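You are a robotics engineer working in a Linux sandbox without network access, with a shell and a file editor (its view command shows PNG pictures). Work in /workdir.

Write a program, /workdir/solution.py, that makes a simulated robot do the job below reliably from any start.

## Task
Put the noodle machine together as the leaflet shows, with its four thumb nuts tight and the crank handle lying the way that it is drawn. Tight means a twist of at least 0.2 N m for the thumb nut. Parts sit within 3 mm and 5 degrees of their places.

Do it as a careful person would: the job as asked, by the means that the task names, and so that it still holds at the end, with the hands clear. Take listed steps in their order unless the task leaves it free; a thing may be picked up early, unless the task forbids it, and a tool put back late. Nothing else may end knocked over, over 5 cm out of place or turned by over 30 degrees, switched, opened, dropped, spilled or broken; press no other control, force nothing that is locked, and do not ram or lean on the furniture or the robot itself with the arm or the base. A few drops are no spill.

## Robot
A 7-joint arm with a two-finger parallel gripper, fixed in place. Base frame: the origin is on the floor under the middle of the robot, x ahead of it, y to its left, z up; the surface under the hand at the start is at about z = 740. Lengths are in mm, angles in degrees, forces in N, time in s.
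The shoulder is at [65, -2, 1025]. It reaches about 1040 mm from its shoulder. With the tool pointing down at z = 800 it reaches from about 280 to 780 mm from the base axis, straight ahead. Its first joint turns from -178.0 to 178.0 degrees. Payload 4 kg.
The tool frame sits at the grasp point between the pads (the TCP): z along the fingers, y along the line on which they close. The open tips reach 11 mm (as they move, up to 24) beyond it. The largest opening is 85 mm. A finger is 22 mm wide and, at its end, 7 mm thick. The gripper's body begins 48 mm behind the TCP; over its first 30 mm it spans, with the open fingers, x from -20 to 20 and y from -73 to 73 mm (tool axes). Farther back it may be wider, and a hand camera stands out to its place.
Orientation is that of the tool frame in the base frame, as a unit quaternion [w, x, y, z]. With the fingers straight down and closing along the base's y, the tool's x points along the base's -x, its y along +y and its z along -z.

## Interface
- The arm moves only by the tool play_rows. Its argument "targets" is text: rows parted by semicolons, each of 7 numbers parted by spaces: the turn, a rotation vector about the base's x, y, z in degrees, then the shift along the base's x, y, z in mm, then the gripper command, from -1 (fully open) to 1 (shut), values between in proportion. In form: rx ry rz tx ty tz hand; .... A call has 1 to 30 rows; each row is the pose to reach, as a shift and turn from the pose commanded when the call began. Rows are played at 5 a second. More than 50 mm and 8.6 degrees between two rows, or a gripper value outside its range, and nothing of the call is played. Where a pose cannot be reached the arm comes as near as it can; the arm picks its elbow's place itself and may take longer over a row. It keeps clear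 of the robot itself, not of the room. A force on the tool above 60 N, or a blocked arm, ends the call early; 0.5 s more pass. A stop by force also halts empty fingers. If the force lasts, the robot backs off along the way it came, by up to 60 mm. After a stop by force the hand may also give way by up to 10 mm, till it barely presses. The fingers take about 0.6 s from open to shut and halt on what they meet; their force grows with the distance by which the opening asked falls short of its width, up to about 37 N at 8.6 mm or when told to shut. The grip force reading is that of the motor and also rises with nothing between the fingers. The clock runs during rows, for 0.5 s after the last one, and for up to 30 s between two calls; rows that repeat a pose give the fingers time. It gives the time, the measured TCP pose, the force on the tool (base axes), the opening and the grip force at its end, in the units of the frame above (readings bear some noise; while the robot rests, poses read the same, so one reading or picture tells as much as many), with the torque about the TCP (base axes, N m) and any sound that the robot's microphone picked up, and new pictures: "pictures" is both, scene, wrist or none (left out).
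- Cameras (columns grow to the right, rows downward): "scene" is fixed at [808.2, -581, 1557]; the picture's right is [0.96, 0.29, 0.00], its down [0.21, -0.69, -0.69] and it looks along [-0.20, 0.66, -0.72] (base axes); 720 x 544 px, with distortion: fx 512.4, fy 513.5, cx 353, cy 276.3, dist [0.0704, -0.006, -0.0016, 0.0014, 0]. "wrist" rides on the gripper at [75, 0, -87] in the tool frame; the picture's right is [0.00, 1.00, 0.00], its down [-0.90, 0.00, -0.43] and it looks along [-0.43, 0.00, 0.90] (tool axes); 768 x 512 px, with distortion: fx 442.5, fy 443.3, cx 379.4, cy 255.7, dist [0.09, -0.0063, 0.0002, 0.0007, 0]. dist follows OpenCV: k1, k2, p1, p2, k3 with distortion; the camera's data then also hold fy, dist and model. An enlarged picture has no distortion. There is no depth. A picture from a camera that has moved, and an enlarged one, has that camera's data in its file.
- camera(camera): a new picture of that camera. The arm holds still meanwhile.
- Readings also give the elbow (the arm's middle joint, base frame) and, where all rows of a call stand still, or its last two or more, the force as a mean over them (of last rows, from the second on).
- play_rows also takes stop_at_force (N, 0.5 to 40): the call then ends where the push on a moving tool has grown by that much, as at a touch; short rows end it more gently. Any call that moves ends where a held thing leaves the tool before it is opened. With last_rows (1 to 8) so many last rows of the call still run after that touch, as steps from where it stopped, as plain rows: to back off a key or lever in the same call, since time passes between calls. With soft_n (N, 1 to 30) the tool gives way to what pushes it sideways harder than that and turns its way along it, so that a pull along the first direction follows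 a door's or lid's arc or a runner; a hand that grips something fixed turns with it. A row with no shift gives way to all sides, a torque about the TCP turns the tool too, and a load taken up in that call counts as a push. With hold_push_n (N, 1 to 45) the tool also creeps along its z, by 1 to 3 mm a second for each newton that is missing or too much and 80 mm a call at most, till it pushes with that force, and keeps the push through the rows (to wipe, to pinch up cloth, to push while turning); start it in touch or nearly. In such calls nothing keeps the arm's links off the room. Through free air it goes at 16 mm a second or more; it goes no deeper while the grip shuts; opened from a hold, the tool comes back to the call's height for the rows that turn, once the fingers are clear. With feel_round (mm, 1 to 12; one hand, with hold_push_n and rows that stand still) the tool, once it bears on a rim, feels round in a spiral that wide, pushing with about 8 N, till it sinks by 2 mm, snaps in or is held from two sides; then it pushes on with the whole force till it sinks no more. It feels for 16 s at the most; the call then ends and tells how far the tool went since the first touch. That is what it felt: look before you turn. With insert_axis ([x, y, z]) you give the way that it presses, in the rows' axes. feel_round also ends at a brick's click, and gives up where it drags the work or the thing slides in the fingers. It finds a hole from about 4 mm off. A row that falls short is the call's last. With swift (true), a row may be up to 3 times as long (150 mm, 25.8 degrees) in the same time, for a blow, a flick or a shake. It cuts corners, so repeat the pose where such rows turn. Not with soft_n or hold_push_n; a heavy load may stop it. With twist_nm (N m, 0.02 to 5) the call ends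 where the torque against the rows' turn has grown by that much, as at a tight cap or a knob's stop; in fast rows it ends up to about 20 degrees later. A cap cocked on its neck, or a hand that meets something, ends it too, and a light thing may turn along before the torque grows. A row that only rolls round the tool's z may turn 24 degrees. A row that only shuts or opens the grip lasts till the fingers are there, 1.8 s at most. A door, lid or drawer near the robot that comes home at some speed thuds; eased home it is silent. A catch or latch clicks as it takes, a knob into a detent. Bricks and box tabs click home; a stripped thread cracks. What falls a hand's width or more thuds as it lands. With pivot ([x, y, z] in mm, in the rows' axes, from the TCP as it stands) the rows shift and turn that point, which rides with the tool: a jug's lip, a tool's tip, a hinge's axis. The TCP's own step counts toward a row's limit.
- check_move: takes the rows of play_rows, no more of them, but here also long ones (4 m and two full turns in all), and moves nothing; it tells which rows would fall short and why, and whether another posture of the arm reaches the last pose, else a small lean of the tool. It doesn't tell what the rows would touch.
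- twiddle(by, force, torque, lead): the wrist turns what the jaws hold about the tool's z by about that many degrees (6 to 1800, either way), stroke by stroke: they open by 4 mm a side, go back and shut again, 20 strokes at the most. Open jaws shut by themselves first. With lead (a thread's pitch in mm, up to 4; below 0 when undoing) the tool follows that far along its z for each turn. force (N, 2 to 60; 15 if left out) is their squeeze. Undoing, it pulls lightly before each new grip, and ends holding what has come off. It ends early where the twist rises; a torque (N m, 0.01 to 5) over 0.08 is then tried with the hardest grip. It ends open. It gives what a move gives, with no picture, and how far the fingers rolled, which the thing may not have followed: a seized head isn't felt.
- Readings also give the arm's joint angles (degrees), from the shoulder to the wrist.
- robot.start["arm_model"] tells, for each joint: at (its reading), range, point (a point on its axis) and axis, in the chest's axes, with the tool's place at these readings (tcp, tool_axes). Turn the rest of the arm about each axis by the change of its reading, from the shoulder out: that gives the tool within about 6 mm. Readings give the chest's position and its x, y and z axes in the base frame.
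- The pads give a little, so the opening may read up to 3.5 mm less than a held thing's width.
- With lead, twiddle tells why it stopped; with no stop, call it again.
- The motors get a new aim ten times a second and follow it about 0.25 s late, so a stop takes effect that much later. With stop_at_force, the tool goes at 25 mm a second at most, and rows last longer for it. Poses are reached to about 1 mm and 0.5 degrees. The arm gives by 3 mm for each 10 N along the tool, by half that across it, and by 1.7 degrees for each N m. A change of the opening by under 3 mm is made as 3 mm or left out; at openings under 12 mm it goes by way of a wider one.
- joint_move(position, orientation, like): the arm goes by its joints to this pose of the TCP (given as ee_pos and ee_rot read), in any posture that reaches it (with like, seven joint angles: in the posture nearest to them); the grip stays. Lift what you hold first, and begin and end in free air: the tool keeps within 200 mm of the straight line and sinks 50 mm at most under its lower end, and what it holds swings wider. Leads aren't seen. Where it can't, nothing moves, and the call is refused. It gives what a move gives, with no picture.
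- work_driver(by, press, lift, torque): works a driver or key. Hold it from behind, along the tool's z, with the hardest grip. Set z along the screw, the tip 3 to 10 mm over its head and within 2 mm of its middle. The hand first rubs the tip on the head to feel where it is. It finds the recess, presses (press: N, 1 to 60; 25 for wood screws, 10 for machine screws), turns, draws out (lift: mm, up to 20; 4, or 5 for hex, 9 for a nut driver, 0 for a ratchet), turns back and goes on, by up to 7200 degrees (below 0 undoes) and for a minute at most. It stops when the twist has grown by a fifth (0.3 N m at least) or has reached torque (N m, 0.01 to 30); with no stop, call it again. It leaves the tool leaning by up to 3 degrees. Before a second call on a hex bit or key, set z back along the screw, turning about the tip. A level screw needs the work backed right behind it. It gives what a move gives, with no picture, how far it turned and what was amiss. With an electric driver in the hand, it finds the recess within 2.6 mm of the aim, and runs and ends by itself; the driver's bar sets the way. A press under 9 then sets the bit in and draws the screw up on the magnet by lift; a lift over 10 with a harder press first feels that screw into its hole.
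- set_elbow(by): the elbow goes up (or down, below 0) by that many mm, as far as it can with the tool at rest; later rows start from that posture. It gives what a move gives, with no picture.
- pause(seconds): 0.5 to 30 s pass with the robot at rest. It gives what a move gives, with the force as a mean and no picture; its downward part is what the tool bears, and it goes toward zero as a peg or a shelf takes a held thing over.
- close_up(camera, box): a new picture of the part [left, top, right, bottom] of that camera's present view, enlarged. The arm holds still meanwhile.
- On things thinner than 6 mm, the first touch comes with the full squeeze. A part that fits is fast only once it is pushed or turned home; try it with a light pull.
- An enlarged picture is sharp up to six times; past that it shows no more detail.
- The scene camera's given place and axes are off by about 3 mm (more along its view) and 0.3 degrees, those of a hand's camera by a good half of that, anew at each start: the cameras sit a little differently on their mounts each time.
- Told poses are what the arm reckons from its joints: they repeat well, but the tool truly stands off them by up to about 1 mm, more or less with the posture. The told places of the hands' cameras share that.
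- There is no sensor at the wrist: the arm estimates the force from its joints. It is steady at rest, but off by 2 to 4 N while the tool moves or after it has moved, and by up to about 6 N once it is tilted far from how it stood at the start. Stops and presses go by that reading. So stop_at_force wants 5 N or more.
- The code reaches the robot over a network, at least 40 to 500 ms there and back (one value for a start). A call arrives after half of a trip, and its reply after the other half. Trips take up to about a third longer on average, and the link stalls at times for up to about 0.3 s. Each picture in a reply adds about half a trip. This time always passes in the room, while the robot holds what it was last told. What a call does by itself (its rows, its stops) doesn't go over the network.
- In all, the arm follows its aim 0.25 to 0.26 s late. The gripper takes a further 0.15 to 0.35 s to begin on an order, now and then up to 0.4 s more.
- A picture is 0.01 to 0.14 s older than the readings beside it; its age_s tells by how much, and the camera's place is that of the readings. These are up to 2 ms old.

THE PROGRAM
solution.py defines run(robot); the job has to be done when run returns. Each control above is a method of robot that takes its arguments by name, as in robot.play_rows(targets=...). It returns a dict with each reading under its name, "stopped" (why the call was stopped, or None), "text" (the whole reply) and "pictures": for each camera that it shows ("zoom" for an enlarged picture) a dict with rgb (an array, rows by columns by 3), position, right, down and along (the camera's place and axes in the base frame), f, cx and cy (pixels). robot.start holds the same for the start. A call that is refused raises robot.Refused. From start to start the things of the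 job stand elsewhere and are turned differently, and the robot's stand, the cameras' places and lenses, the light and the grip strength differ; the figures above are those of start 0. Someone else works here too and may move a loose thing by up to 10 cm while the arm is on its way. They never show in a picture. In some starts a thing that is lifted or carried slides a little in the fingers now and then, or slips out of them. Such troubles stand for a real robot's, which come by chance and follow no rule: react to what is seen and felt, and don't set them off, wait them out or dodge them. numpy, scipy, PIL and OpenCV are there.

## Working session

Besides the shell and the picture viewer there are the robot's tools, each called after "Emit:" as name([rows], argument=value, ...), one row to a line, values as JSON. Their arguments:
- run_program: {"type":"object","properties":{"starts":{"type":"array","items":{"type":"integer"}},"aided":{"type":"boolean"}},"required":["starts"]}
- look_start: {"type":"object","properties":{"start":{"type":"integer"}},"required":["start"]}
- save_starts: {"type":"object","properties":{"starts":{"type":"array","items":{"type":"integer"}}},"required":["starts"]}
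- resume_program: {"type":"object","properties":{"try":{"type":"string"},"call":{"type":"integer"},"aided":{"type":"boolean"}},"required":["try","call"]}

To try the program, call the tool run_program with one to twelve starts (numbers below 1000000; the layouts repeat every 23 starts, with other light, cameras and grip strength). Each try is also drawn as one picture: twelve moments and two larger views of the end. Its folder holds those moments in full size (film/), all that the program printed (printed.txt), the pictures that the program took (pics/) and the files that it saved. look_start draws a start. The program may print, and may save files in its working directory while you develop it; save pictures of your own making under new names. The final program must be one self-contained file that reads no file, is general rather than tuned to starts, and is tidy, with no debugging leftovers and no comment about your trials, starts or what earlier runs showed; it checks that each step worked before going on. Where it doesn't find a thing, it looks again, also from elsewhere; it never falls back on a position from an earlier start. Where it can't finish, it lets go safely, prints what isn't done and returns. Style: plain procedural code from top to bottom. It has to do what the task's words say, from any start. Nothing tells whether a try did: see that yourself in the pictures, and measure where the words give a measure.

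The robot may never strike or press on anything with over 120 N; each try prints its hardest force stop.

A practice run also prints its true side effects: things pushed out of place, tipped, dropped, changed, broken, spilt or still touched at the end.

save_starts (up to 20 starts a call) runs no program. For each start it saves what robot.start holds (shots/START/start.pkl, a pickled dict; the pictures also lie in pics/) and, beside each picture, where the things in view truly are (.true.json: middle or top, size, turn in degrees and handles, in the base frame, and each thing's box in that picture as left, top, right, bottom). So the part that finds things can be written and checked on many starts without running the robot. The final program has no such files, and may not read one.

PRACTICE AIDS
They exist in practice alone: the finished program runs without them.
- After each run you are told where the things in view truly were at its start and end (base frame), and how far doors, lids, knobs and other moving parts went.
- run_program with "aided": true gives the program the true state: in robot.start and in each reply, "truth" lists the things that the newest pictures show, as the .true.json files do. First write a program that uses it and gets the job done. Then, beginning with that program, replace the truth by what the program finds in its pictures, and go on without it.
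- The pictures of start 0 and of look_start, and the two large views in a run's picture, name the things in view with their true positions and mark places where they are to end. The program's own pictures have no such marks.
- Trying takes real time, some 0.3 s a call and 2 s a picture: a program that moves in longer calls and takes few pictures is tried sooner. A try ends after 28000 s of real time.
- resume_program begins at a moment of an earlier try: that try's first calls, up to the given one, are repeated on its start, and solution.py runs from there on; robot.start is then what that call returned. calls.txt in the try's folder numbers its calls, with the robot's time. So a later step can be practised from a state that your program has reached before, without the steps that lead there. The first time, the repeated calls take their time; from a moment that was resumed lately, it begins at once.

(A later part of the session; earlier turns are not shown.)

```bash
cd /workdir && cat src/e_plan.py
```

```text
# ---------------------------------------------------------------- choosing grasps and ways

THINGS = []
UPRIGHT = np.eye(4)
DROPS = (0, 3, 6, 10, 15)
ENTRY = {'catcher': 13, 'ribbed roller': 35, 'smooth roller': 24, 'clamp bar': 27, 'thumb nut': 17, 'finger guard': 17, 'feed chute': 17}
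HALF_TURNS = [pose(), pose(yaw=180)]
ROLLS = [pose(roll=a) for a in (0, 15, -15, 30, -30, 38, -38, 45, -45)]
SYMMETRIES = {'catcher': [pose()], 'crank handle': [pose()], 'smooth roller': ROLLS[:5],
              'ribbed roller': [r @ h for r in ROLLS for h in HALF_TURNS],
              'thumb nut': [pose(yaw=a) for a in range(0, 360, 30)]}

# Where to take each part: x, y, the direction in which the jaws close, the width, heights for the finger tips, a cost.
HOLDS = {
    'catcher': [(0, -40.6, 90, 4.8, (17, 21), 0), (0, -40.6, 0, 39.4, (16, 20), 1.5)]
    + [(x, y, 0, 2.5, (4,), 4) for x in (-65.65, 65.65) for y in (-20, 0, 20)]
    + [(x, 41.65, 90, 2.5, (4,), 3) for x in (-35, 0, 35)] + [(x, -41.65, 90, 2.5, (4,), 4) for x in (-45, 45)],
    'ribbed roller': [(0, 0, 90, 24.4, (-8, -5), 0)] + [(x, 0, 90, 24.4, (-8, -5), 4) for x in (-25, 25)],
    'smooth roller': [(4, 0, 90, 37.7, (-12, -8), 0)] + [(x, 0, 90, 37.7, (-12, -8), 4) for x in (-12, 20)],
    'bearing block': [(0, 0, 0, 21.6, (16, 22, 27, 30), 0), (0, 0, 90, 34, (16,), 1)],
    'clamp bar': [(0, 0, 0, 19.8, (1.5, 3.5), 0), (0, 0, 90, 71.8, (1.5, 3), 0.3)],
    'thumb nut': [(0, 0, a, 25.3, (4,), 0) for a in range(0, 180, 30)],
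    'finger guard': [(0, 0, a, 17.6, (6,), 0.2 * (a != 90)) for a in range(0, 180, 15)],
    'feed chute': [(x, y, 0, 4, (5,), abs(y) / 15) for x in (-54, 54) for y in (-15, 0, 15)]
    + [(x, 0, 90, 64, (1.5,), 1) for x in (-54, 54)],
    'crank handle': [(11.7, y, 0, 7.9, (2,), abs(y + 36) / 10) for y in (-36, -28, -42)] + [(42, -65.5, 90, 18, (2,), 3)],
    'frame': [(114.6, 0, 90, 39.6, (50, 58), 0)],
}
# How to take a toppled part from any side: the direction in which the jaws close, the width, its half sizes across that.
TIPPING_HOLDS = {'thumb nut': [(90, 25.3, 12.55, 7.45)], 'clamp bar': [(90, 71.8, 9.9, 4.95)],
                 'bearing block': [(0, 21.6, 17, 19.5), (90, 34, 10.8, 19.5)]}


def add_thing(name, T=None, on=None):
    """List a thing. Until it has a pose it is lost; what sits in the cradle or the frame goes where that goes.

    A part that has fallen may lie in any way. If it lies askew on other things, it keeps the views that show it so.
    """
    THINGS.append({'name': name, 'shape': SHAPES[name], 'T': T, 'on': on, 'lost': T is None, 'fallen': False, 'askew': []})
    return THINGS[-1]


def move_thing(thing, T):
    for other in THINGS:
        if other['on'] is thing:
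            other.update(T=T @ inverse(thing['T']) @ other['T'], lost=False)
    thing.update(T=T, lost=False)


def lose(thing):
    thing['on'] = None
    for other in THINGS:
        other['lost'] |= other is thing or other['on'] is thing


def named(name):
    return [thing for thing in THINGS if thing['name'] == name]


def obstacles(*left_out):
    left_out += (STATE['held'],)
    return [(t['shape'], t['T']) for t in THINGS if not t['lost'] and not any(t is other for other in left_out)]


def middle_of(name, T):
    return apply(T, SHAPES[name]['middle'])


def inside_work_area(places):
    """How far the places lie inside the outline round the job's things, where the table is known to be free."""
    return -(places[..., :2] @ STATE['work area'][:, :2].T + STATE['work area'][:, 2]).max(-1)


def tidied(name, T):
    """Among the like poses of a symmetric part, the one for which its grasps are listed."""
    if 'roller' in name:
        return T @ pose(roll=np.degrees(np.arctan2(-T[2, 1], T[2, 2])))
    if name == 'thumb nut' and T[2, 2] < 0.99:
        down = np.r_[T[:2, 3] / 30000, -1] @ T[:3, :3]
        return T @ pose(yaw=np.degrees(np.arctan2(down[1], down[0])))
    if name == 'clamp bar' and T[2, 2] < -0.3:
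        return T @ pose(z=SHAPES[name]['high'][2], pitch=180)
    return T


def grasps_of(thing):
    """The tool's poses in the part's axes, leaning about the line on which the jaws close."""
    name, grasps = thing['name'], []
    for x, y, closing, width, floors, cost in HOLDS[name]:
        for flip, lean, (rank, floor) in itertools.product((0, 180), (0, 8, 16, 24, 32, 40, 47), enumerate(floors)):
            sine = np.sin(np.radians(lean))
            G = pose(x, y, floor, closing - 90 + flip) @ pose(8 * sine, 0, 11 * sine, pitch=-lean) @ DOWN @ pose(z=-tip_length(width))
            grasps.append({'G': G, 'width': width, 'cost': cost + 0.4 * rank + (lean / 30) ** 2,
                           'direct': cost < 3 and not (name == 'thumb nut' and lean) or 'roller' in name})
    for closing, width, *half in TIPPING_HOLDS.get(name, []) if thing['T'][2, 2] < 0.97 else []:
        for flip, side, lean in itertools.product((0, 180), (0, 90, 180, 270), (0, 20, 37, 45, 53, 70)):
            back = turn([0, side + lean, 0])[::2, 2].round(6)
            x, z = np.sign(back) * np.maximum(1.5 + 11 * abs(back[::-1]) - half, -8 * abs(back))
            G = pose(0, 0, half[1], closing - 90 + flip) @ pose(x, 0, z, pitch=side + lean) @ DOWN @ pose(z=-tip_length(width))
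            grasps.append({'G': G, 'width': width, 'cost': 1 + 0.5 * (lean in (20, 70)), 'direct': False})
    return grasps


def clears_table(T, width):
    points = hand_shape(width)['skin']
    return (apply(T, points)[:, 2] > TABLE + np.where(points[:, 2] < -45, 6, 0.7)).all()


def room(T, width, things, way=(0, 0, 1)):
    """The hand's least distance from the things as it comes along the way to this pose."""
    points, least = apply(T, hand_shape(width)['skin']), 5.0
    for distance in (0, 8, 20, 40, 70):
        least = clearance(points + distance * np.array(way), things, least)
        if least < 0.7:
            return 0.0
    return least


def crowding(gap):
    return (max(0.0, 4 - gap) / 1.6) ** 2 if gap > 0 else np.inf


def look_pose(T):
    return T @ pose(z=-70)


def rate_pick(thing, grasp):
    """The cost of taking the thing with this grasp, and how far to open for it."""
    T, width, others = thing['T'] @ grasp['G'], grasp['width'], obstacles(thing)
    if not clears_table(T, width) or strain(look_pose(T)) == np.inf:
        return np.inf, None
    best = 0.0, None
    for margin in (10, 7, 5, 3.5):
        opening = float(np.clip(width + 2 * margin, 14, 85))
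        if min(margin, 5) > best[0]:
            best = max(best, (min(margin, room(T, opening, others + [(thing['shape'], thing['T'])])), opening), key=lambda b: b[0])
    if best[0] and clearance(apply(look_pose(T), hand_shape(85)['skin']), others) < 8:
        return np.inf, None
    return crowding(best[0]), best[1]


def release_width(width):
    return float(np.clip(width + 5, 14, 85))


def way_out(T):
    """The steepest way up that runs along the pads."""
    way = np.array([0, 0, 1.0]) - T[2, 1] * T[:3, 1]
    return way / np.linalg.norm(way)


def rate_place(thing, T, width, staging):
    """The cost of letting go with the tool at T, and how far above it the hand has to stay."""
    best = np.inf, None
    for drop in DROPS[:1] if staging or thing['name'] == 'crank handle' else DROPS:
        if drop / 3 < best[0] and clears_table(shifted(T, [0, 0, drop]), width):
            ways = [(0, 0, 1)] + [way_out(T) * 0.3] * bool(abs(T[2, 1]) > 0.1)
            cost = drop / 3 + crowding(min(room(shifted(T, [0, 0, drop]), release_width(width), obstacles(thing), way) for way in ways))
            best = min(best, (cost, drop), key=lambda b: b[0])
    return best


def arrival_strain(T, entry):
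    first = strain(T)
    return first if first == np.inf else max(first, strain(shifted(T, entry)))


def plan_move(thing, goals, staging, limit):
    """The cheapest grasp with which the thing can be taken and brought to one of the goals (pose, cost, entry)."""
    options = []
    for grasp in grasps_of(thing):
        T = thing['T'] @ grasp['G']
        cost = grasp['cost'] + strain(T) if (staging or grasp['direct']) and clears_table(T, grasp['width']) else np.inf
        if cost < limit:
            options += [(cost + extra + arrival_strain(goal @ grasp['G'], entry), grasp, goal) for goal, extra, entry in goals]
    best = None
    for cost, grasp, goal in sorted(options, key=lambda option: option[0]):
        if cost >= limit:
            break
        if 'opening' not in grasp:
            grasp['crowding'], grasp['opening'] = rate_pick(thing, grasp)
        if cost + grasp['crowding'] < limit:
            more, drop = rate_place(thing, goal @ grasp['G'], grasp['width'], staging)
            if cost + grasp['crowding'] + more < limit:
                limit = cost + grasp['crowding'] + more
                best = dict(grasp, goal=goal, drop=drop, total=limit, staging=staging)
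    return best


def entry_of(name, place):
    """From where, in the frame's axes, a part goes straight to its place: there it still hangs free of the machine."""
    return np.array([31.0, 0, 0] if name == 'crank handle' else [0, 0, ENTRY.get(name, 116 - place[2])], float)


def goals_for(name, place):
    """The poses in which a part sits rightly at its place. A nut may be set on slightly askew where the arm is short."""
    F = named('frame')[0]['T']
    T, entry = F @ pose(*place), F[:3, :3] @ entry_of(name, place)
    goals = [(T @ S, (abs(S[2, 1]) * 1.5) ** 2, entry) for S in SYMMETRIES.get(name, HALF_TURNS)]
    if name == 'thumb nut':
        outward = pose(*T[:3, 3], to_polar(T, 0)[0])
        goals += [(outward @ pose(pitch=-lean) @ inverse(outward) @ G, 2 * lean, entry) for G, _, _ in goals for lean in (1.5, 3)]
    return goals


def free_spots(thing, rest):
    """For each heading, the poses (with a cost) in which the part would lie free among the job's things."""
    free = np.ones((600, 600), np.uint8)
    for shape, T in obstacles(thing):
        cv2.fillConvexPoly(free, cv2.convexHull(np.rint(apply(T, np.vstack(shape['solids']))[:, :2] / 4 + 300).astype(np.int32)), 0)
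    gaps = 4 * cv2.distanceTransform(free, cv2.DIST_L2, 3)
    grid = 4.0 * np.dstack(np.meshgrid(*[np.arange(-300, 300)] * 2))
    inside = inside_work_area(grid)
    rows, columns = 4 * np.array(np.nonzero(((inside > 0) & (abs(np.linalg.norm(grid - STATE['shoulder'][:2], axis=2) - 600) < 270))[::4, ::4]))
    places = np.c_[grid[rows, columns], np.full(len(rows), TABLE)]
    distant = np.linalg.norm(places - thing['T'][:3, 3], axis=1) / 400 + (np.maximum(50 - inside[rows, columns], 0) / 30) ** 2
    spots = []
    for yaw in range(0, 360, 20):
        T = pose(yaw=yaw) @ rest
        T[:2, 3] -= middle_of(thing['name'], T)[:2]
        cells = np.unique(np.rint(apply(T, skin_of(thing['shape']))[:, :2] / 4).astype(int), axis=0)
        gap = gaps[rows[:, None] + cells[:, 1], columns[:, None] + cells[:, 0]].min(1)
        support = (inside[rows[:, None] + cells[:, 1], columns[:, None] + cells[:, 0]] > 0).mean(1)
        costs = (np.maximum(50 - gap, 0) / 22) ** 2 + 12 * (1 - support) + distant
        spots.append([(shifted(T, places[i]), costs[i]) for i in np.argsort(costs)[:400:2] if gap[i] >= 8 and support[i] > 0.75])
    return spots


def spots_toward(thing, rest, goals, staging, limit):
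    """Free spots, listed as goals, from which the part could go on to one of the given goals."""
    usable = []
    for grasp in grasps_of(thing) if goals else []:
        lying = shifted(rest, [0, 0, TABLE]) @ grasp['G']
        if (staging or grasp['direct']) and lying[2, 2] < -0.5 and clears_table(lying, grasp['width']):
            options = [(grasp['cost'] + extra + arrival_strain(goal @ grasp['G'], entry), goal) for goal, extra, entry in goals]
            options = [option for option in sorted(options, key=lambda option: option[0])[:3] if option[0] < limit]
            usable += [(cost + rate_place(thing, goal @ grasp['G'], grasp['width'], staging)[0], grasp['G'])
                       for cost, goal in options[:3 if staging else 1]]
    usable = sorted((u for u in usable if u[0] < limit), key=lambda u: u[0])[:8]
    spots = []
    for same_heading in free_spots(thing, rest) if usable else []:
        rated = [(T, extra + min(cost + strain(T @ G) for cost, G in usable), [0, 0, 20]) for T, extra in same_heading]
        spots += [spot for spot in sorted(rated, key=lambda spot: spot[1])[:12:3] if spot[1] < limit]
    return spots


def plan_staging(thing, goals, limit):
    """A move to a free spot from which the part can go on to the goals; a toppled part is tipped up by quarter turns."""
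    rests, staging = RESTS[thing['name']], False
    sides = [rest @ S for rest in rests if abs(rest[2, 2]) < 0.5 for S in HALF_TURNS]
    for lying in [rests[:1]] + [sides, [rest for rest in rests if rest[2, 2] < -0.5]] * bool(thing['T'][2, 2] < 0.97):
        spots = [spot for rest in lying for spot in spots_toward(thing, rest, goals, staging, limit)]
        for _ in range(6):
            plan = plan_move(thing, spots, True, limit + 10)
            if plan is None:
                break
            was, thing['T'] = thing['T'], plan['goal']
            onward = plan_move(thing, goals, staging, limit)
            thing['T'] = was
            if onward:
                return plan
            spots = [spot for spot in spots if spot[0] is not plan['goal']]
        goals, staging, limit = spots, True, limit + 10
    return None


def plan_clearing(things):
    """A move that takes a loose part away from beside one of the things."""
    for thing, other in itertools.product(things, THINGS):
        if other is not thing and other['name'] in PARTS and other['on'] is None and not other['lost']:
            if clearance(apply(thing['T'], skin_of(thing['shape'])), [(other['shape'], other['T'])]) < 25:
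                spots = [(T, cost, [0, 0, 20]) for rest in RESTS[other['name']] for S in HALF_TURNS
                         for same_heading in free_spots(other, rest @ S) for T, cost in same_heading[:30:10]]
                plan = plan_move(other, spots, True, 26.0)
                if plan:
                    return other, plan
    return None, None


def choose_move(things, goals):
    """Which of the things to take, and how: straight to a goal where that goes well, else by way of a free spot."""
    ready = [thing for thing in things if not thing['askew'] or 'roller' in thing['name']]
    plan, thing = min([(plan_move(thing, goals, False, 16.0), thing) for thing in ready] + [(None, None)],
                      key=lambda p: p[0]['total'] if p[0] else np.inf)
    if plan is None or plan['total'] > 9:
        for other in things:
            staged = plan_staging(other, goals, plan['total'] - 4 if plan else 16.0)
            if staged:
                return other, staged
    return (thing, plan) if plan else plan_clearing(things)


def crank_room(F):
    """How far the crank would stay from the leaflet on its way in, if the frame stood at F."""
    name, place = STEPS[-1]
    points = [apply(F @ pose(*(place + share * entry_of(name, place))), skin_of(SHAPES[name])) for share in (0, 1)]
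    return clearance(np.vstack(points), [(thing['shape'], thing['T']) for thing in named('leaflet')])


def drag_goals(frame):
    """Where a short pull at its gearbox can bring the frame so that the crank gets room. The frame turns as it slides."""
    others = obstacles(frame, *[thing for thing in THINGS if thing['on'] is frame])
    centre, goals = pose(*frame['shape']['middle'][:2]), []
    for length, direction in itertools.product((10, 16, 22, 28, 35, 42), np.radians(np.arange(0, 360, 15))):
        x, y = length * np.cos(direction), length * np.sin(direction)
        F = frame['T'] @ centre @ pose(x, y, 0, 0.68 * y) @ inverse(centre)
        if abs(y) < 30 and crank_room(F) > 14:
            gap = clearance(apply(F, skin_of(frame['shape'])), others)
            goals += [(F, length / 20 + crowding(gap / 3) + crowding(crank_room(F) / 6), [0, 0, 0])] * bool(gap > 4)
    return goals


def carried_points():
    points, held = hand_shape(STATE['width'])['skin'][::5], STATE['held']
    points = points[points[:, 2] > -280]
    return points if held is None else np.vstack([points, apply(STATE['in hand'], skin_of(held['shape'])[::2])])


def cheapest_walk(costs, heights, start, end):
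    """The cheapest walk through a grid of (stage of turning, row, column), in which the turning only goes on."""
    index, links = np.arange(costs.size).reshape(costs.shape), []
    for step in itertools.product((0, 1), (-1, 0, 1), (-1, 0, 1)):
        here, there = (tuple(slice(max(0, -sign * s), n - max(0, sign * s)) for s, n in zip(step, costs.shape)) for sign in (1, -1))
        length = np.linalg.norm(np.multiply(step, (10, 15, 15))) + abs(heights[here] - heights[there])
        links.append([(length * (costs[here] + costs[there])).ravel(), index[here].ravel(), index[there].ravel()])
    prices, origins, ends = (np.concatenate(column) for column in zip(*links))
    before = dijkstra(csr_matrix((prices, (origins, ends)), (costs.size,) * 2), indices=index[start], return_predecessors=True)[1]
    walk = [index[end]]
    while walk[-1] != index[start]:
        walk.append(before[walk[-1]])
    return np.unravel_index(walk[::-1], costs.shape)


def low_route(goal):
    """Poses that bring the load over the goal close above the table, round other things rather than over them.

    A roller is drawn straight up out of its place and goes across at one height.
    """
    start, (a, b), points = STATE['tool'], polar_ends(goal), carried_points()
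    load = apply(STATE['in hand'], skin_of(STATE['held']['shape']))
    grid = np.dstack(np.meshgrid(*[5.0 * np.arange(-150, 151)] * 2)) + (start[:2, 3] + goal[:2, 3]) / 2
    ground = np.maximum(relief(obstacles(), grid, TABLE), np.where(inside_work_area(grid) < -45, TABLE + 60, 0))
    ground = cv2.dilate(ground.astype(np.float32), cv2.getStructuringElement(cv2.MORPH_ELLIPSE, (7, 7)))
    places, heights, costs = grid[60:-60:3, 60:-60:3], [], []
    shares = np.linspace(0, 1, 2 + int(max(abs(b[0] + b[5] - a[0] - a[5]), np.linalg.norm(b[3:5] - a[3:5])) / 9))
    for polar in a + shares[:, None] * (b - a):
        R = from_polar(polar)[:3, :3]
        heights.append(resting_height(ground, points @ R.T, 5.0, 60, 3) + 12)
        wrist = np.dstack([places, heights[-1]]) - WRIST_TO_TCP * R[:, 2] - STATE['shoulder']
        twist = polar[0] + polar[5] - np.degrees(np.arctan2(wrist[..., 1], wrist[..., 0]))
        awkward = np.maximum(abs(np.linalg.norm(wrist, axis=2) - 520) - 195, 0) + np.maximum(abs(twist) - 155, 0)
        fall = heights[-1] + (load @ R[2]).min() - TABLE
        astray = np.maximum(25 - inside_work_area(places + R[:2] @ load.mean(0)), 0)
        costs.append(1 + 3 * awkward + (astray / 15) ** 2 + (fall / 30) ** 2 * ('roller' not in STATE['held']['name']))
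    first, last = (np.rint((T[1::-1, 3] - places[0, 0, ::-1]) / 15).clip(0, len(places) - 1).astype(int) for T in (start, goal))
    walk = cheapest_walk(np.array(costs), np.array(heights), (0, *first), (len(shares) - 1, *last))
    track = np.c_[places[walk[1:]], shares[walk[0]]]
    track[0, :2], track[-1, :2] = start[:2, 3], goal[:2, 3]
    track[1:-1] = (track[:-2] + track[1:-1] + track[2:]) / 3
    z = np.array(heights)[walk]
    z[0], z[-1] = max(z[0], start[2, 3]), max(z[-1], goal[2, 3])
    apart = np.maximum(abs(np.arange(len(z))[:, None] - np.arange(len(z))) - 1, 0)
    z = (z - 25 * apart * ('roller' not in STATE['held']['name'])).max(1)
    for rise in (0, 15, 40, 80):
        path = [within_reach(pose(x, y, height + rise) @ pose(*-T[:3, 3]) @ T)
                for (x, y, share), height in zip(track, z) for T in [from_polar(a + share * (b - a))]]
        if all(clearance(apply(T, points), obstacles(), 5) >= 5 and apply(T, points)[:, 2].min() > TABLE + 5 for T in path):
            break
    note('  low route: %d steps, rise %d, heights' % (len(z), rise), np.round(z[::3] - TABLE).astype(int).tolist())
    return path
```

```bash
cd /workdir && cat src/f_survey.py
```

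```text
# ---------------------------------------------------------------- moving about and looking

COUNTS = {'frame': 1, 'cradle': 1, 'catcher': 1, 'finger guard': 1, 'feed chute': 1, 'crank handle': 1, 'clamp bar': 2,
          'bearing block': 4, 'thumb nut': 4}
# Where to look from: degrees beside the frame, radius and lean of the hand.
OVERVIEW = [(36, 400, 22), (0, 420, 22), (-34, 480, 22), (-30, 700, 32), (0, 680, 28), (28, 680, 32)]
OUTSKIRTS = [(52, 620, 22), (18, 330, 10), (-18, 350, 10), (-55, 520, 22), (-48, 700, 32), (-15, 740, 38)]
OVERHEAD = 1070.0
SEEN = 0.3
IN_NOTCHES = [5, 0.02, 0.02, 0.01, 0.01, 0.01]


def check_load():
    """Make sure that the fingers still have what they took."""
    thing = STATE['held']
    if thing is not None and STATE['width'] < STATE['hold'] - min(4.0, 0.6 * STATE['hold']):
        note('  SLIPPED', STATE['width'], STATE['hold'], np.round(STATE['tool'][:3, 3]), 't=%.1f' % STATE['reply']['time'], 'thud' in STATE['reply']['text'])
        thing.update(T=STATE['tool'] @ STATE['in hand'], lost=True)
        STATE['held'] = None
        raise Trouble('the %s slipped out of the fingers' % thing['name'])


def drive(path, pace):
    """Follow a path through free air, and keep the elbow up."""
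    reply = follow(path, pace)
    note('  drive', reply['stopped'], np.round(pose_error(path[-1]), 1), np.round(reply['joint angles'])) if reply['stopped'] or pose_error(path[-1])[0] > 3 else None
    check_load()
    q = joints_for(path[-1])
    if q is not None and reply['elbow'][2] < STATE['shoulder'][2] + UPPER_ARM * np.cos(np.radians(q[1])) - 25 and not reply['stopped']:
        take_reading(STATE['robot'].set_elbow(by=300))
        check_load()
    if reply['stopped'] or pose_error(path[-1])[0] > 8:
        raise Trouble('the arm was stopped on its way')


def travel(goal):
    """Take the empty hand to a pose by the lowest way that keeps it well clear of everything."""
    points, things = carried_points(), obstacles()
    low = max(STATE['tool'][2, 3], goal[2, 3])
    for rise, inward in ((0, 0), (25, 0), (50, 0), (80, 0), (110, 0), (80, 70), (150, 0), (150, 80), (220, 60), (300, 100)):
        height = min(low + rise, max(low, 1150))
        path = route(goal, height, inward)
        swept = [apply(T, points) for T in path if T[2, 3] > height - 0.1]
        if all(p[:, 2].min() > TABLE + 50 and clearance(p, things, 20) >= 20 for p in swept):
            break
    drive(path, 44.0)


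def carry(goal):
    """Bring the load gently to a place straight above the goal."""
    drive(low_route(goal), 16.0)


def look():
    reply = STATE['robot'].camera(camera='wrist')
    note_truth(reply)
    view = make_view(reply['pictures']['wrist'])
    view.update(T=view['told'] @ STATE['camera error'], hand=[(hand_shape(STATE['width']), STATE['tool'])])
    if STATE['held'] is not None:
        view['hand'].append((STATE['held']['shape'], STATE['tool'] @ STATE['in hand']))
    return view


def look_from(T):
    travel(T)
    return look()


def aimed_at(point, distance, twist=0.0):
    """A tool pose whose camera has the point in the middle of its picture, leaning as far as the arm's length asks."""
    azimuth, radius = to_polar(pose(*point), 0)[:2]
    for lean in (0, 10, 20, 30, 40):
        T = from_polar([azimuth, radius, point[2], 0, -lean, twist]) @ pose(*-apply(WRIST_CAMERA, [0, -0.12 * distance, distance]))
        if np.linalg.norm(wrist_from_shoulder(T)) < FULL_STRETCH + 20:
            break
    return within_reach(T)


def look_over(stations):
    return [look_from(within_reach(from_polar([STATE['azimuth'] + side, radius, OVERHEAD, 0, -lean, 0])))
            for side, radius, lean in stations]


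def level(T):
    """Axes at T that are turned only about the upright."""
    return pose(*T[:3, 3], heading(T, 0 if abs(T[2, 0]) < 0.7 else 1))


def refit(name, T, views, others, reach=5.0):
    """Fit a part that rests on the table. The collar of a nut that lies upside down hardly shows, which is allowed for."""
    turning = 0 if name == 'thumb nut' and T[2, 2] ** 2 > 0.5 else min(8.0, 75 * reach / SHAPES[name]['radius'])
    T, score = fit(SHAPES[name], T, views, ON_TABLE, [reach, reach, 0, 0, 0, turning], level(T), others)
    return T, score * (1.3 if name == 'thumb nut' and T[2, 2] < -0.9 else 1.0)


def look_closely(name, T):
    """Fit a doubtful find anew, in an enlarged picture from a side on which nothing hides it."""
    middle, points = middle_of(name, T), apply(T, skin_of(SHAPES[name]))
    stations = [aimed_at(middle, 380, twist) for twist in (0, 100, -100)]
    view = look_from(min(stations, key=lambda U: sum(blocked(*other, points, (U @ WRIST_CAMERA)[:3, 3]).sum() for other in obstacles())))
    pixels, size = project(view, points), np.array(view['rgb'].shape[1::-1])
    half = np.maximum(np.ptp(pixels, axis=0) / 2 + 20, size / 8)
    corners = np.clip(project(view, middle) + [-half, half], 0, size)
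    if np.ptp(corners, axis=0).min() < 50:
        return T, 0.0
    close = make_view(STATE['robot'].close_up(camera='wrist', box=corners.astype(int).ravel().tolist())['pictures']['zoom'])
    close.update(T=view['T'] @ inverse(view['told']) @ close['told'], hand=view['hand'])
    note('  closely', name, np.round(middle), np.round(T[2, 2], 1), 'wide %.2f' % refit(name, T, [view], obstacles(), 7.0)[1], 'zoom %.2f' % refit(name, T, [close], obstacles(), 7.0)[1], close['rgb'].shape, close['lens'])
    return refit(name, T, [close], obstacles(), 7.0)


def sinks_in(name, T, things):
    """Whether a part at T would lie partly inside one of the things."""
    points = np.vstack([skin_of(SHAPES[name])] + [solid.mean(0) for solid in SHAPES[name]['solids']])
    return clearance(apply(T, points), things, 1.0) < -4


def overlaps(name, T, things):
    """Whether a part at T would lie in or under one of the things."""
    points = apply(T, SHAPES[name]['points'][::4])
    return any(blocked(shape, place, points, T[:3, 3] + [0, 0, 5000]).mean() > 0.15 for shape, place in things)


def matches(name, search, count, rest=UPRIGHT, left_out=None):
    """Fitted poses of the part that lie clear of the known things, the best first."""
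    things, found = obstacles(left_out), []
    for T in candidates(name, rest, search, count):
        if not overlaps(name, T, things):
            found.append(refit(name, T, search['views'], search['blockers']))
    return sorted((match for match in found if not sinks_in(name, match[0], things)), key=lambda match: -match[1])


def green_spot(scene):
    red, green, blue = np.moveaxis(scene['rgb'], 2, 0)
    mask = ((green > 1.35 * red) & (green > 1.08 * blue) & (green > 25) & (blue > 0.9 * red)).astype(np.uint8)
    count, _, stats, middles = cv2.connectedComponentsWithStats(cv2.morphologyEx(mask, cv2.MORPH_CLOSE, np.ones((5, 5))))
    if count > 1 and stats[1:, cv2.CC_STAT_AREA].max() > 1000:
        return on_plane(scene, middles[1 + np.argmax(stats[1:, cv2.CC_STAT_AREA])], TABLE + 35)[0]
    return None


def find_leaflet(scene, middle, views):
    """The leaflet is paler and warmer than the table round the frame."""
    around = np.vstack([ring(radius, *middle[:2], TABLE) for radius in (170, 190, 210)])
    tint = np.log((scene['rgb'] + 3) / (np.median(read(scene['rgb'], project(scene, around)[None])[0], axis=0) + 3))
    warmth = tint[..., 0] - tint[..., 2]
    paper = ((tint[..., 1] > -0.35) & (warmth > 0.035) & (warmth < 0.4) & (tint[..., 0] - tint[..., 1] < 0.17)).astype(np.uint8)
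    for operation, size in ((cv2.MORPH_OPEN, 3), (cv2.MORPH_CLOSE, 21), (cv2.MORPH_OPEN, 31), (cv2.MORPH_DILATE, 11)):
        paper = cv2.morphologyEx(paper, operation, np.ones((size, size)))
    found = []
    for mask in (paper, np.ones_like(paper)):
        search = search_area([dict(scene, directions=edge_directions(scene) * mask[..., None])], middle, 560)
        for T in candidates('leaflet', UPRIGHT, search, 6):
            T, score = fit(SHAPES['leaflet'], T, [scene], [40, 8, 3, 0.3, 0.3, 3], [50, 6, 0, 0, 0, 2])
            T, more = fit(SHAPES['leaflet'], pose(*T[:2, 3], TABLE, heading(T)), views, ON_TABLE, [16, 12, 0, 0, 0, 2])
            found.append((T, score + more))
    T, score = max(found, key=lambda match: match[1])
    note('leaflet', np.round(T[:3, 3]), round(heading(T)), np.round([f[1] for f in found], 2))
    return T if score > 0.5 else None


def calibrate(frame, views):
    """Find how the wrist camera sits on its mount from the frame as it shows from several sides."""
    seen = []
    for view in views:
        T, score = fit(frame['shape'], frame['T'], [view], [5, 5, 5, 2, 2, 2], [4, 4, 0, 0, 0, 1])
        if score > 0.3 and len(visible_edges(frame['shape'], T, view)) > 500:
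            seen.append((view['told'], inverse(view['T']) @ T))

    def misfit(x):
        T = frame['T'] @ nudge(x[6:])
        errors = [step_of(inverse(T) @ told @ nudge(x[:6]) @ relative) / [0.5, 0.5, 0.5, 0.1, 0.1, 0.1] for told, relative in seen]
        return np.concatenate(errors + [x[:6] / [1.2, 1.2, 1.2, 0.15, 0.15, 0.15], [(T[2, 3] - TABLE) / 0.4], T[2, :2] / 0.0005])

    x = least_squares(misfit, np.zeros(12), loss='soft_l1').x
    note('calibration', len(seen), np.round(x, 2), round(float(np.std(misfit(x))), 2))
    STATE['camera error'], frame['T'] = nudge(x[:6]), frame['T'] @ nudge(x[6:])
    for view in views:
        view['T'] = view['told'] @ STATE['camera error']


def fit_roller(name, T, views, others):
    """A roller in its notches may lie either way round and a little to one side."""
    tries = [fit(SHAPES[name], T @ S, views, IN_NOTCHES, [7, 0, 0, 0, 0, 0], others=others) for S in HALF_TURNS]
    note('  roller', name, [(np.round((inverse(T) @ U)[0, 3], 1), round(float(s), 2)) for U, s in tries])
    return max(tries, key=lambda match: match[1])


def fit_freely(name, T, views, others):
    """Fit a part that may lie at any slant."""
    shape = SHAPES[name]
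    angle = min(8.0, 400 / shape['radius'])
    T = fit(shape, T, views, [4, 4, 4, 2 * angle, 2 * angle, angle], [4, 4, 5, 0, 0, 0], pose(*middle_of(name, T)), others)[0]
    T, score = fit(shape, T, views, [4, 4, 4, angle, angle, angle], None, pose(*middle_of(name, T)), others)
    return shifted(T, [0, 0, max(0, TABLE - apply(T, skin_of(shape))[:, 2].min())]), score


def refit_thing(thing, views, reach):
    """A thing's pose fitted anew, with the freedom that its way of lying leaves it, and how well the views show it there."""
    name, T, others = thing['name'], thing['T'], obstacles(thing)
    if thing['askew']:
        T = fit_freely(name, T, views + thing['askew'], others)[0]
        return T, fit(thing['shape'], T, views, [0.5] * 6, others=others)[1]
    if thing['on'] is not None:
        return fit(thing['shape'], T, views, IN_NOTCHES, [2.5, 0, 0, 0, 0, 0], others=others)
    return refit(name, T, views, others, reach)


def least_score(name):
    """The share of its edges that a thing has to show; rollers mirror their surroundings and show few."""
    return 0.15 if 'roller' in name else 0.24 if name == 'frame' else SEEN


def trust(wanted, point, near=15):
    """A place counts for less if it lies far from the job, and each time that what was wanted there has been missing."""
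    misses = sum(missing == wanted and np.linalg.norm(point - place) < near for missing, place in STATE['misses'])
    return 0.7 ** (misses + (inside_work_area(point) < -130)) * (np.linalg.norm(point - STATE['shoulder']) < FULL_STRETCH + WRIST_TO_TCP + 50)


def big_things():
    return [(t['shape'], t['T']) for t in THINGS if not t['lost'] and t['shape']['radius'] > 120]


def lost_things(*names):
    return [thing for thing in THINGS if thing['lost'] and thing['on'] is None and (not names or thing['name'] in names)]


def find_lost(views, middle, reach, *names):
    """Search the table round the middle for the things whose places are not known."""
    search = search_area(views, middle, reach, big_things())
    for name in dict.fromkeys(thing['name'] for thing in lost_things(*names)):
        lost = lost_things(name)
        fallen = any(thing['fallen'] for thing in lost)
        rests = RESTS[name] if fallen else RESTS[name][:1]
        found = [(T, score * trust(name, middle_of(name, T))) for rest in rests for T, score in matches(name, search, 2 * len(lost) + 3, rest)]
        note('  find', name, [(*np.round(T[:2, 3]).astype(int).tolist(), round(heading(T)), round(float(s), 2)) for T, s in sorted(found, key=lambda match: -match[1])[:6]])
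        for T, score in sorted(found, key=lambda match: -match[1]):
            if lost and score > 0.24 and not overlaps(name, T, obstacles()):
                if fallen or name == 'thumb nut':
                    T, score = look_closely(name, T)
                if score > least_score(name):
                    lost[-1]['askew'] = []
                    move_thing(lost.pop(), tidied(name, T))
                else:
                    STATE['misses'].append((name, middle_of(name, T)))


def find_fallen(thing, views, point):
    """The likeliest place of a part that is gone from near the point: on the table, in a notch, or askew on other things."""
    name, things, frame, cradle = thing['name'], obstacles(), named('frame')[0], named('cradle')[0]
    search = search_area(views, point, 300, big_things())
    found = [(1.15 * score, T, None, []) for rest in RESTS[name] for T, score in matches(name, search, 5, rest)]
    for kind, y, z in CRADLE_NOTCHES:
        if kind == name and not overlaps(name, cradle['T'] @ pose(0, y, z), obstacles(cradle)):
            T, score = fit_roller(name, cradle['T'] @ pose(0, y, z), views, things)
            found.append((1.5 * score, T, cradle, []))
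    if max([match[0] * trust(name, middle_of(name, match[1])) for match in found], default=0) < 0.46:
        seats = [frame['T'] @ pose(*place) @ S for kind, place in STEPS if kind == name and not filled(place) for S in HALF_TURNS]
        for number, T in enumerate(seats + heap_candidates(name, views, things, point, 150, 16)):
            T, score = fit_freely(name, T, views, things)
            found.append((score * (number < len(seats) or not sinks_in(name, T, things)), T, None, views))
    note('  fallen', name, [(round(float(m[0]), 2), *np.round(middle_of(name, m[1])).astype(int).tolist(), round(float(m[1][2, 2]), 1), 'notch' if m[2] else 'askew' if m[3] else 'table') for m in sorted(found, key=lambda m: -m[0])[:5]])
    return max([(match[0] * trust(name, middle_of(name, match[1])), *match[1:]) for match in found], key=lambda match: match[0])


def filled(place):
    return any(thing['on'] is named('frame')[0] and thing.get('place') == place for thing in THINGS)


def search_table(views):
    """Search the whole table for what is lost, from more and more places."""
    for stations in (OVERVIEW, OUTSKIRTS)[len(views) > 0:]:
        if lost_things():
            views = views + look_over(stations)
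            find_lost(views, STATE['middle'], 640)


def review(point):
    """Look round a point anew: follow the things that have shifted and search for those that are gone."""
    views = [look_from(aimed_at([*point[:2], TABLE + 20], 380, twist)) for twist in (0, 80, -80)]
    for thing in THINGS:
        if not thing['lost'] and thing['name'] != 'leaflet' and thing['on'] is not named('frame')[0]:
            if np.linalg.norm(thing['T'][:2, 3] - point[:2]) < 150 + thing['shape']['radius'] and in_sight(thing, thing['T'], views):
                T, score = refit_thing(thing, views, 5.0)
                note('  review', thing['name'], np.round(step_of(inverse(thing['T']) @ T), 1), round(score, 2))
                move_thing(thing, T) if score > least_score(thing['name']) else lose(thing)
    find_lost(views, point, 300, 'frame', 'cradle')
    if lost_things('frame', 'cradle'):
        search_table([])
    guesses = []
    for thing in lost_things(*PARTS):
        score, T, on, askew = find_fallen(thing, views, point)
        guess = {'T': tidied(thing['name'], T), 'on': on, 'askew': askew, 'lost': False}
        thing.update(guess if score > least_score(thing['name']) + 0.13 else {}, fallen=True)
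        guesses += [(thing, guess)] * bool(score > 0.15)
    search_table([])
    for thing, guess in guesses:
        if thing['lost']:
            thing.update(guess)


def in_sight(thing, place, views):
    """Whether most of the thing, if it stood at this place, would show in one of the views."""
    points, others = apply(place, thing['shape']['points'][::5]), obstacles(thing)
    for view in views:
        shown = in_picture(view, project(view, points))
        for shape, T in view['hand'] + others:
            shown &= ~blocked(shape, T, points, view['T'][:3, 3])
        if shown.mean() > 0.55:
            return True
    return False


def find_surely(thing, views, reach):
    """Find a thing without which the job can't begin."""
    find_lost(views, STATE['middle'], reach, thing['name'])
    if thing['lost']:
        views += look_over(OUTSKIRTS)
        find_lost(views, STATE['middle'], 640, thing['name'])
    if thing['lost']:
        raise Trouble('the %s is nowhere to be seen' % thing['name'])


def survey(scene):
    """Look the table over and list the frame, the leaflet and the parts."""
    for name, count in COUNTS.items():
        for _ in range(count):
            add_thing(name)
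    frame, cradle, middle = named('frame')[0], named('cradle')[0], green_spot(scene)
    STATE['middle'] = np.array([550.0, 200.0, TABLE]) if middle is None else middle
    STATE['trouble spot'] = STATE['middle']
    STATE['azimuth'] = to_polar(pose(*STATE['middle']), 0)[0]
    views = look_over(OVERVIEW)
    find_surely(frame, views, 300)
    STATE['middle'] = apply(frame['T'], frame['shape']['middle'])
    leaflet = find_leaflet(scene, STATE['middle'], views)
    if leaflet is not None:
        add_thing('leaflet', leaflet)
    views += [look_from(aimed_at(apply(frame['T'], [10, -10, 50]), 370, twist)) for twist in (100, 0, -100)]
    calibrate(frame, views)
    find_surely(cradle, views, 640)
    for name, y, z in CRADLE_NOTCHES:
        add_thing(name, fit_roller(name, cradle['T'] @ pose(0, y, z), views, obstacles())[0], cradle)
    find_lost(views, STATE['middle'], 640)
    search_table(views)
    corners = np.vstack([apply(T, np.vstack(shape['solids'])) for shape, T in obstacles()])
    STATE['work area'] = ConvexHull(corners[corners[:, 2] < TABLE + 5, :2]).equations
```

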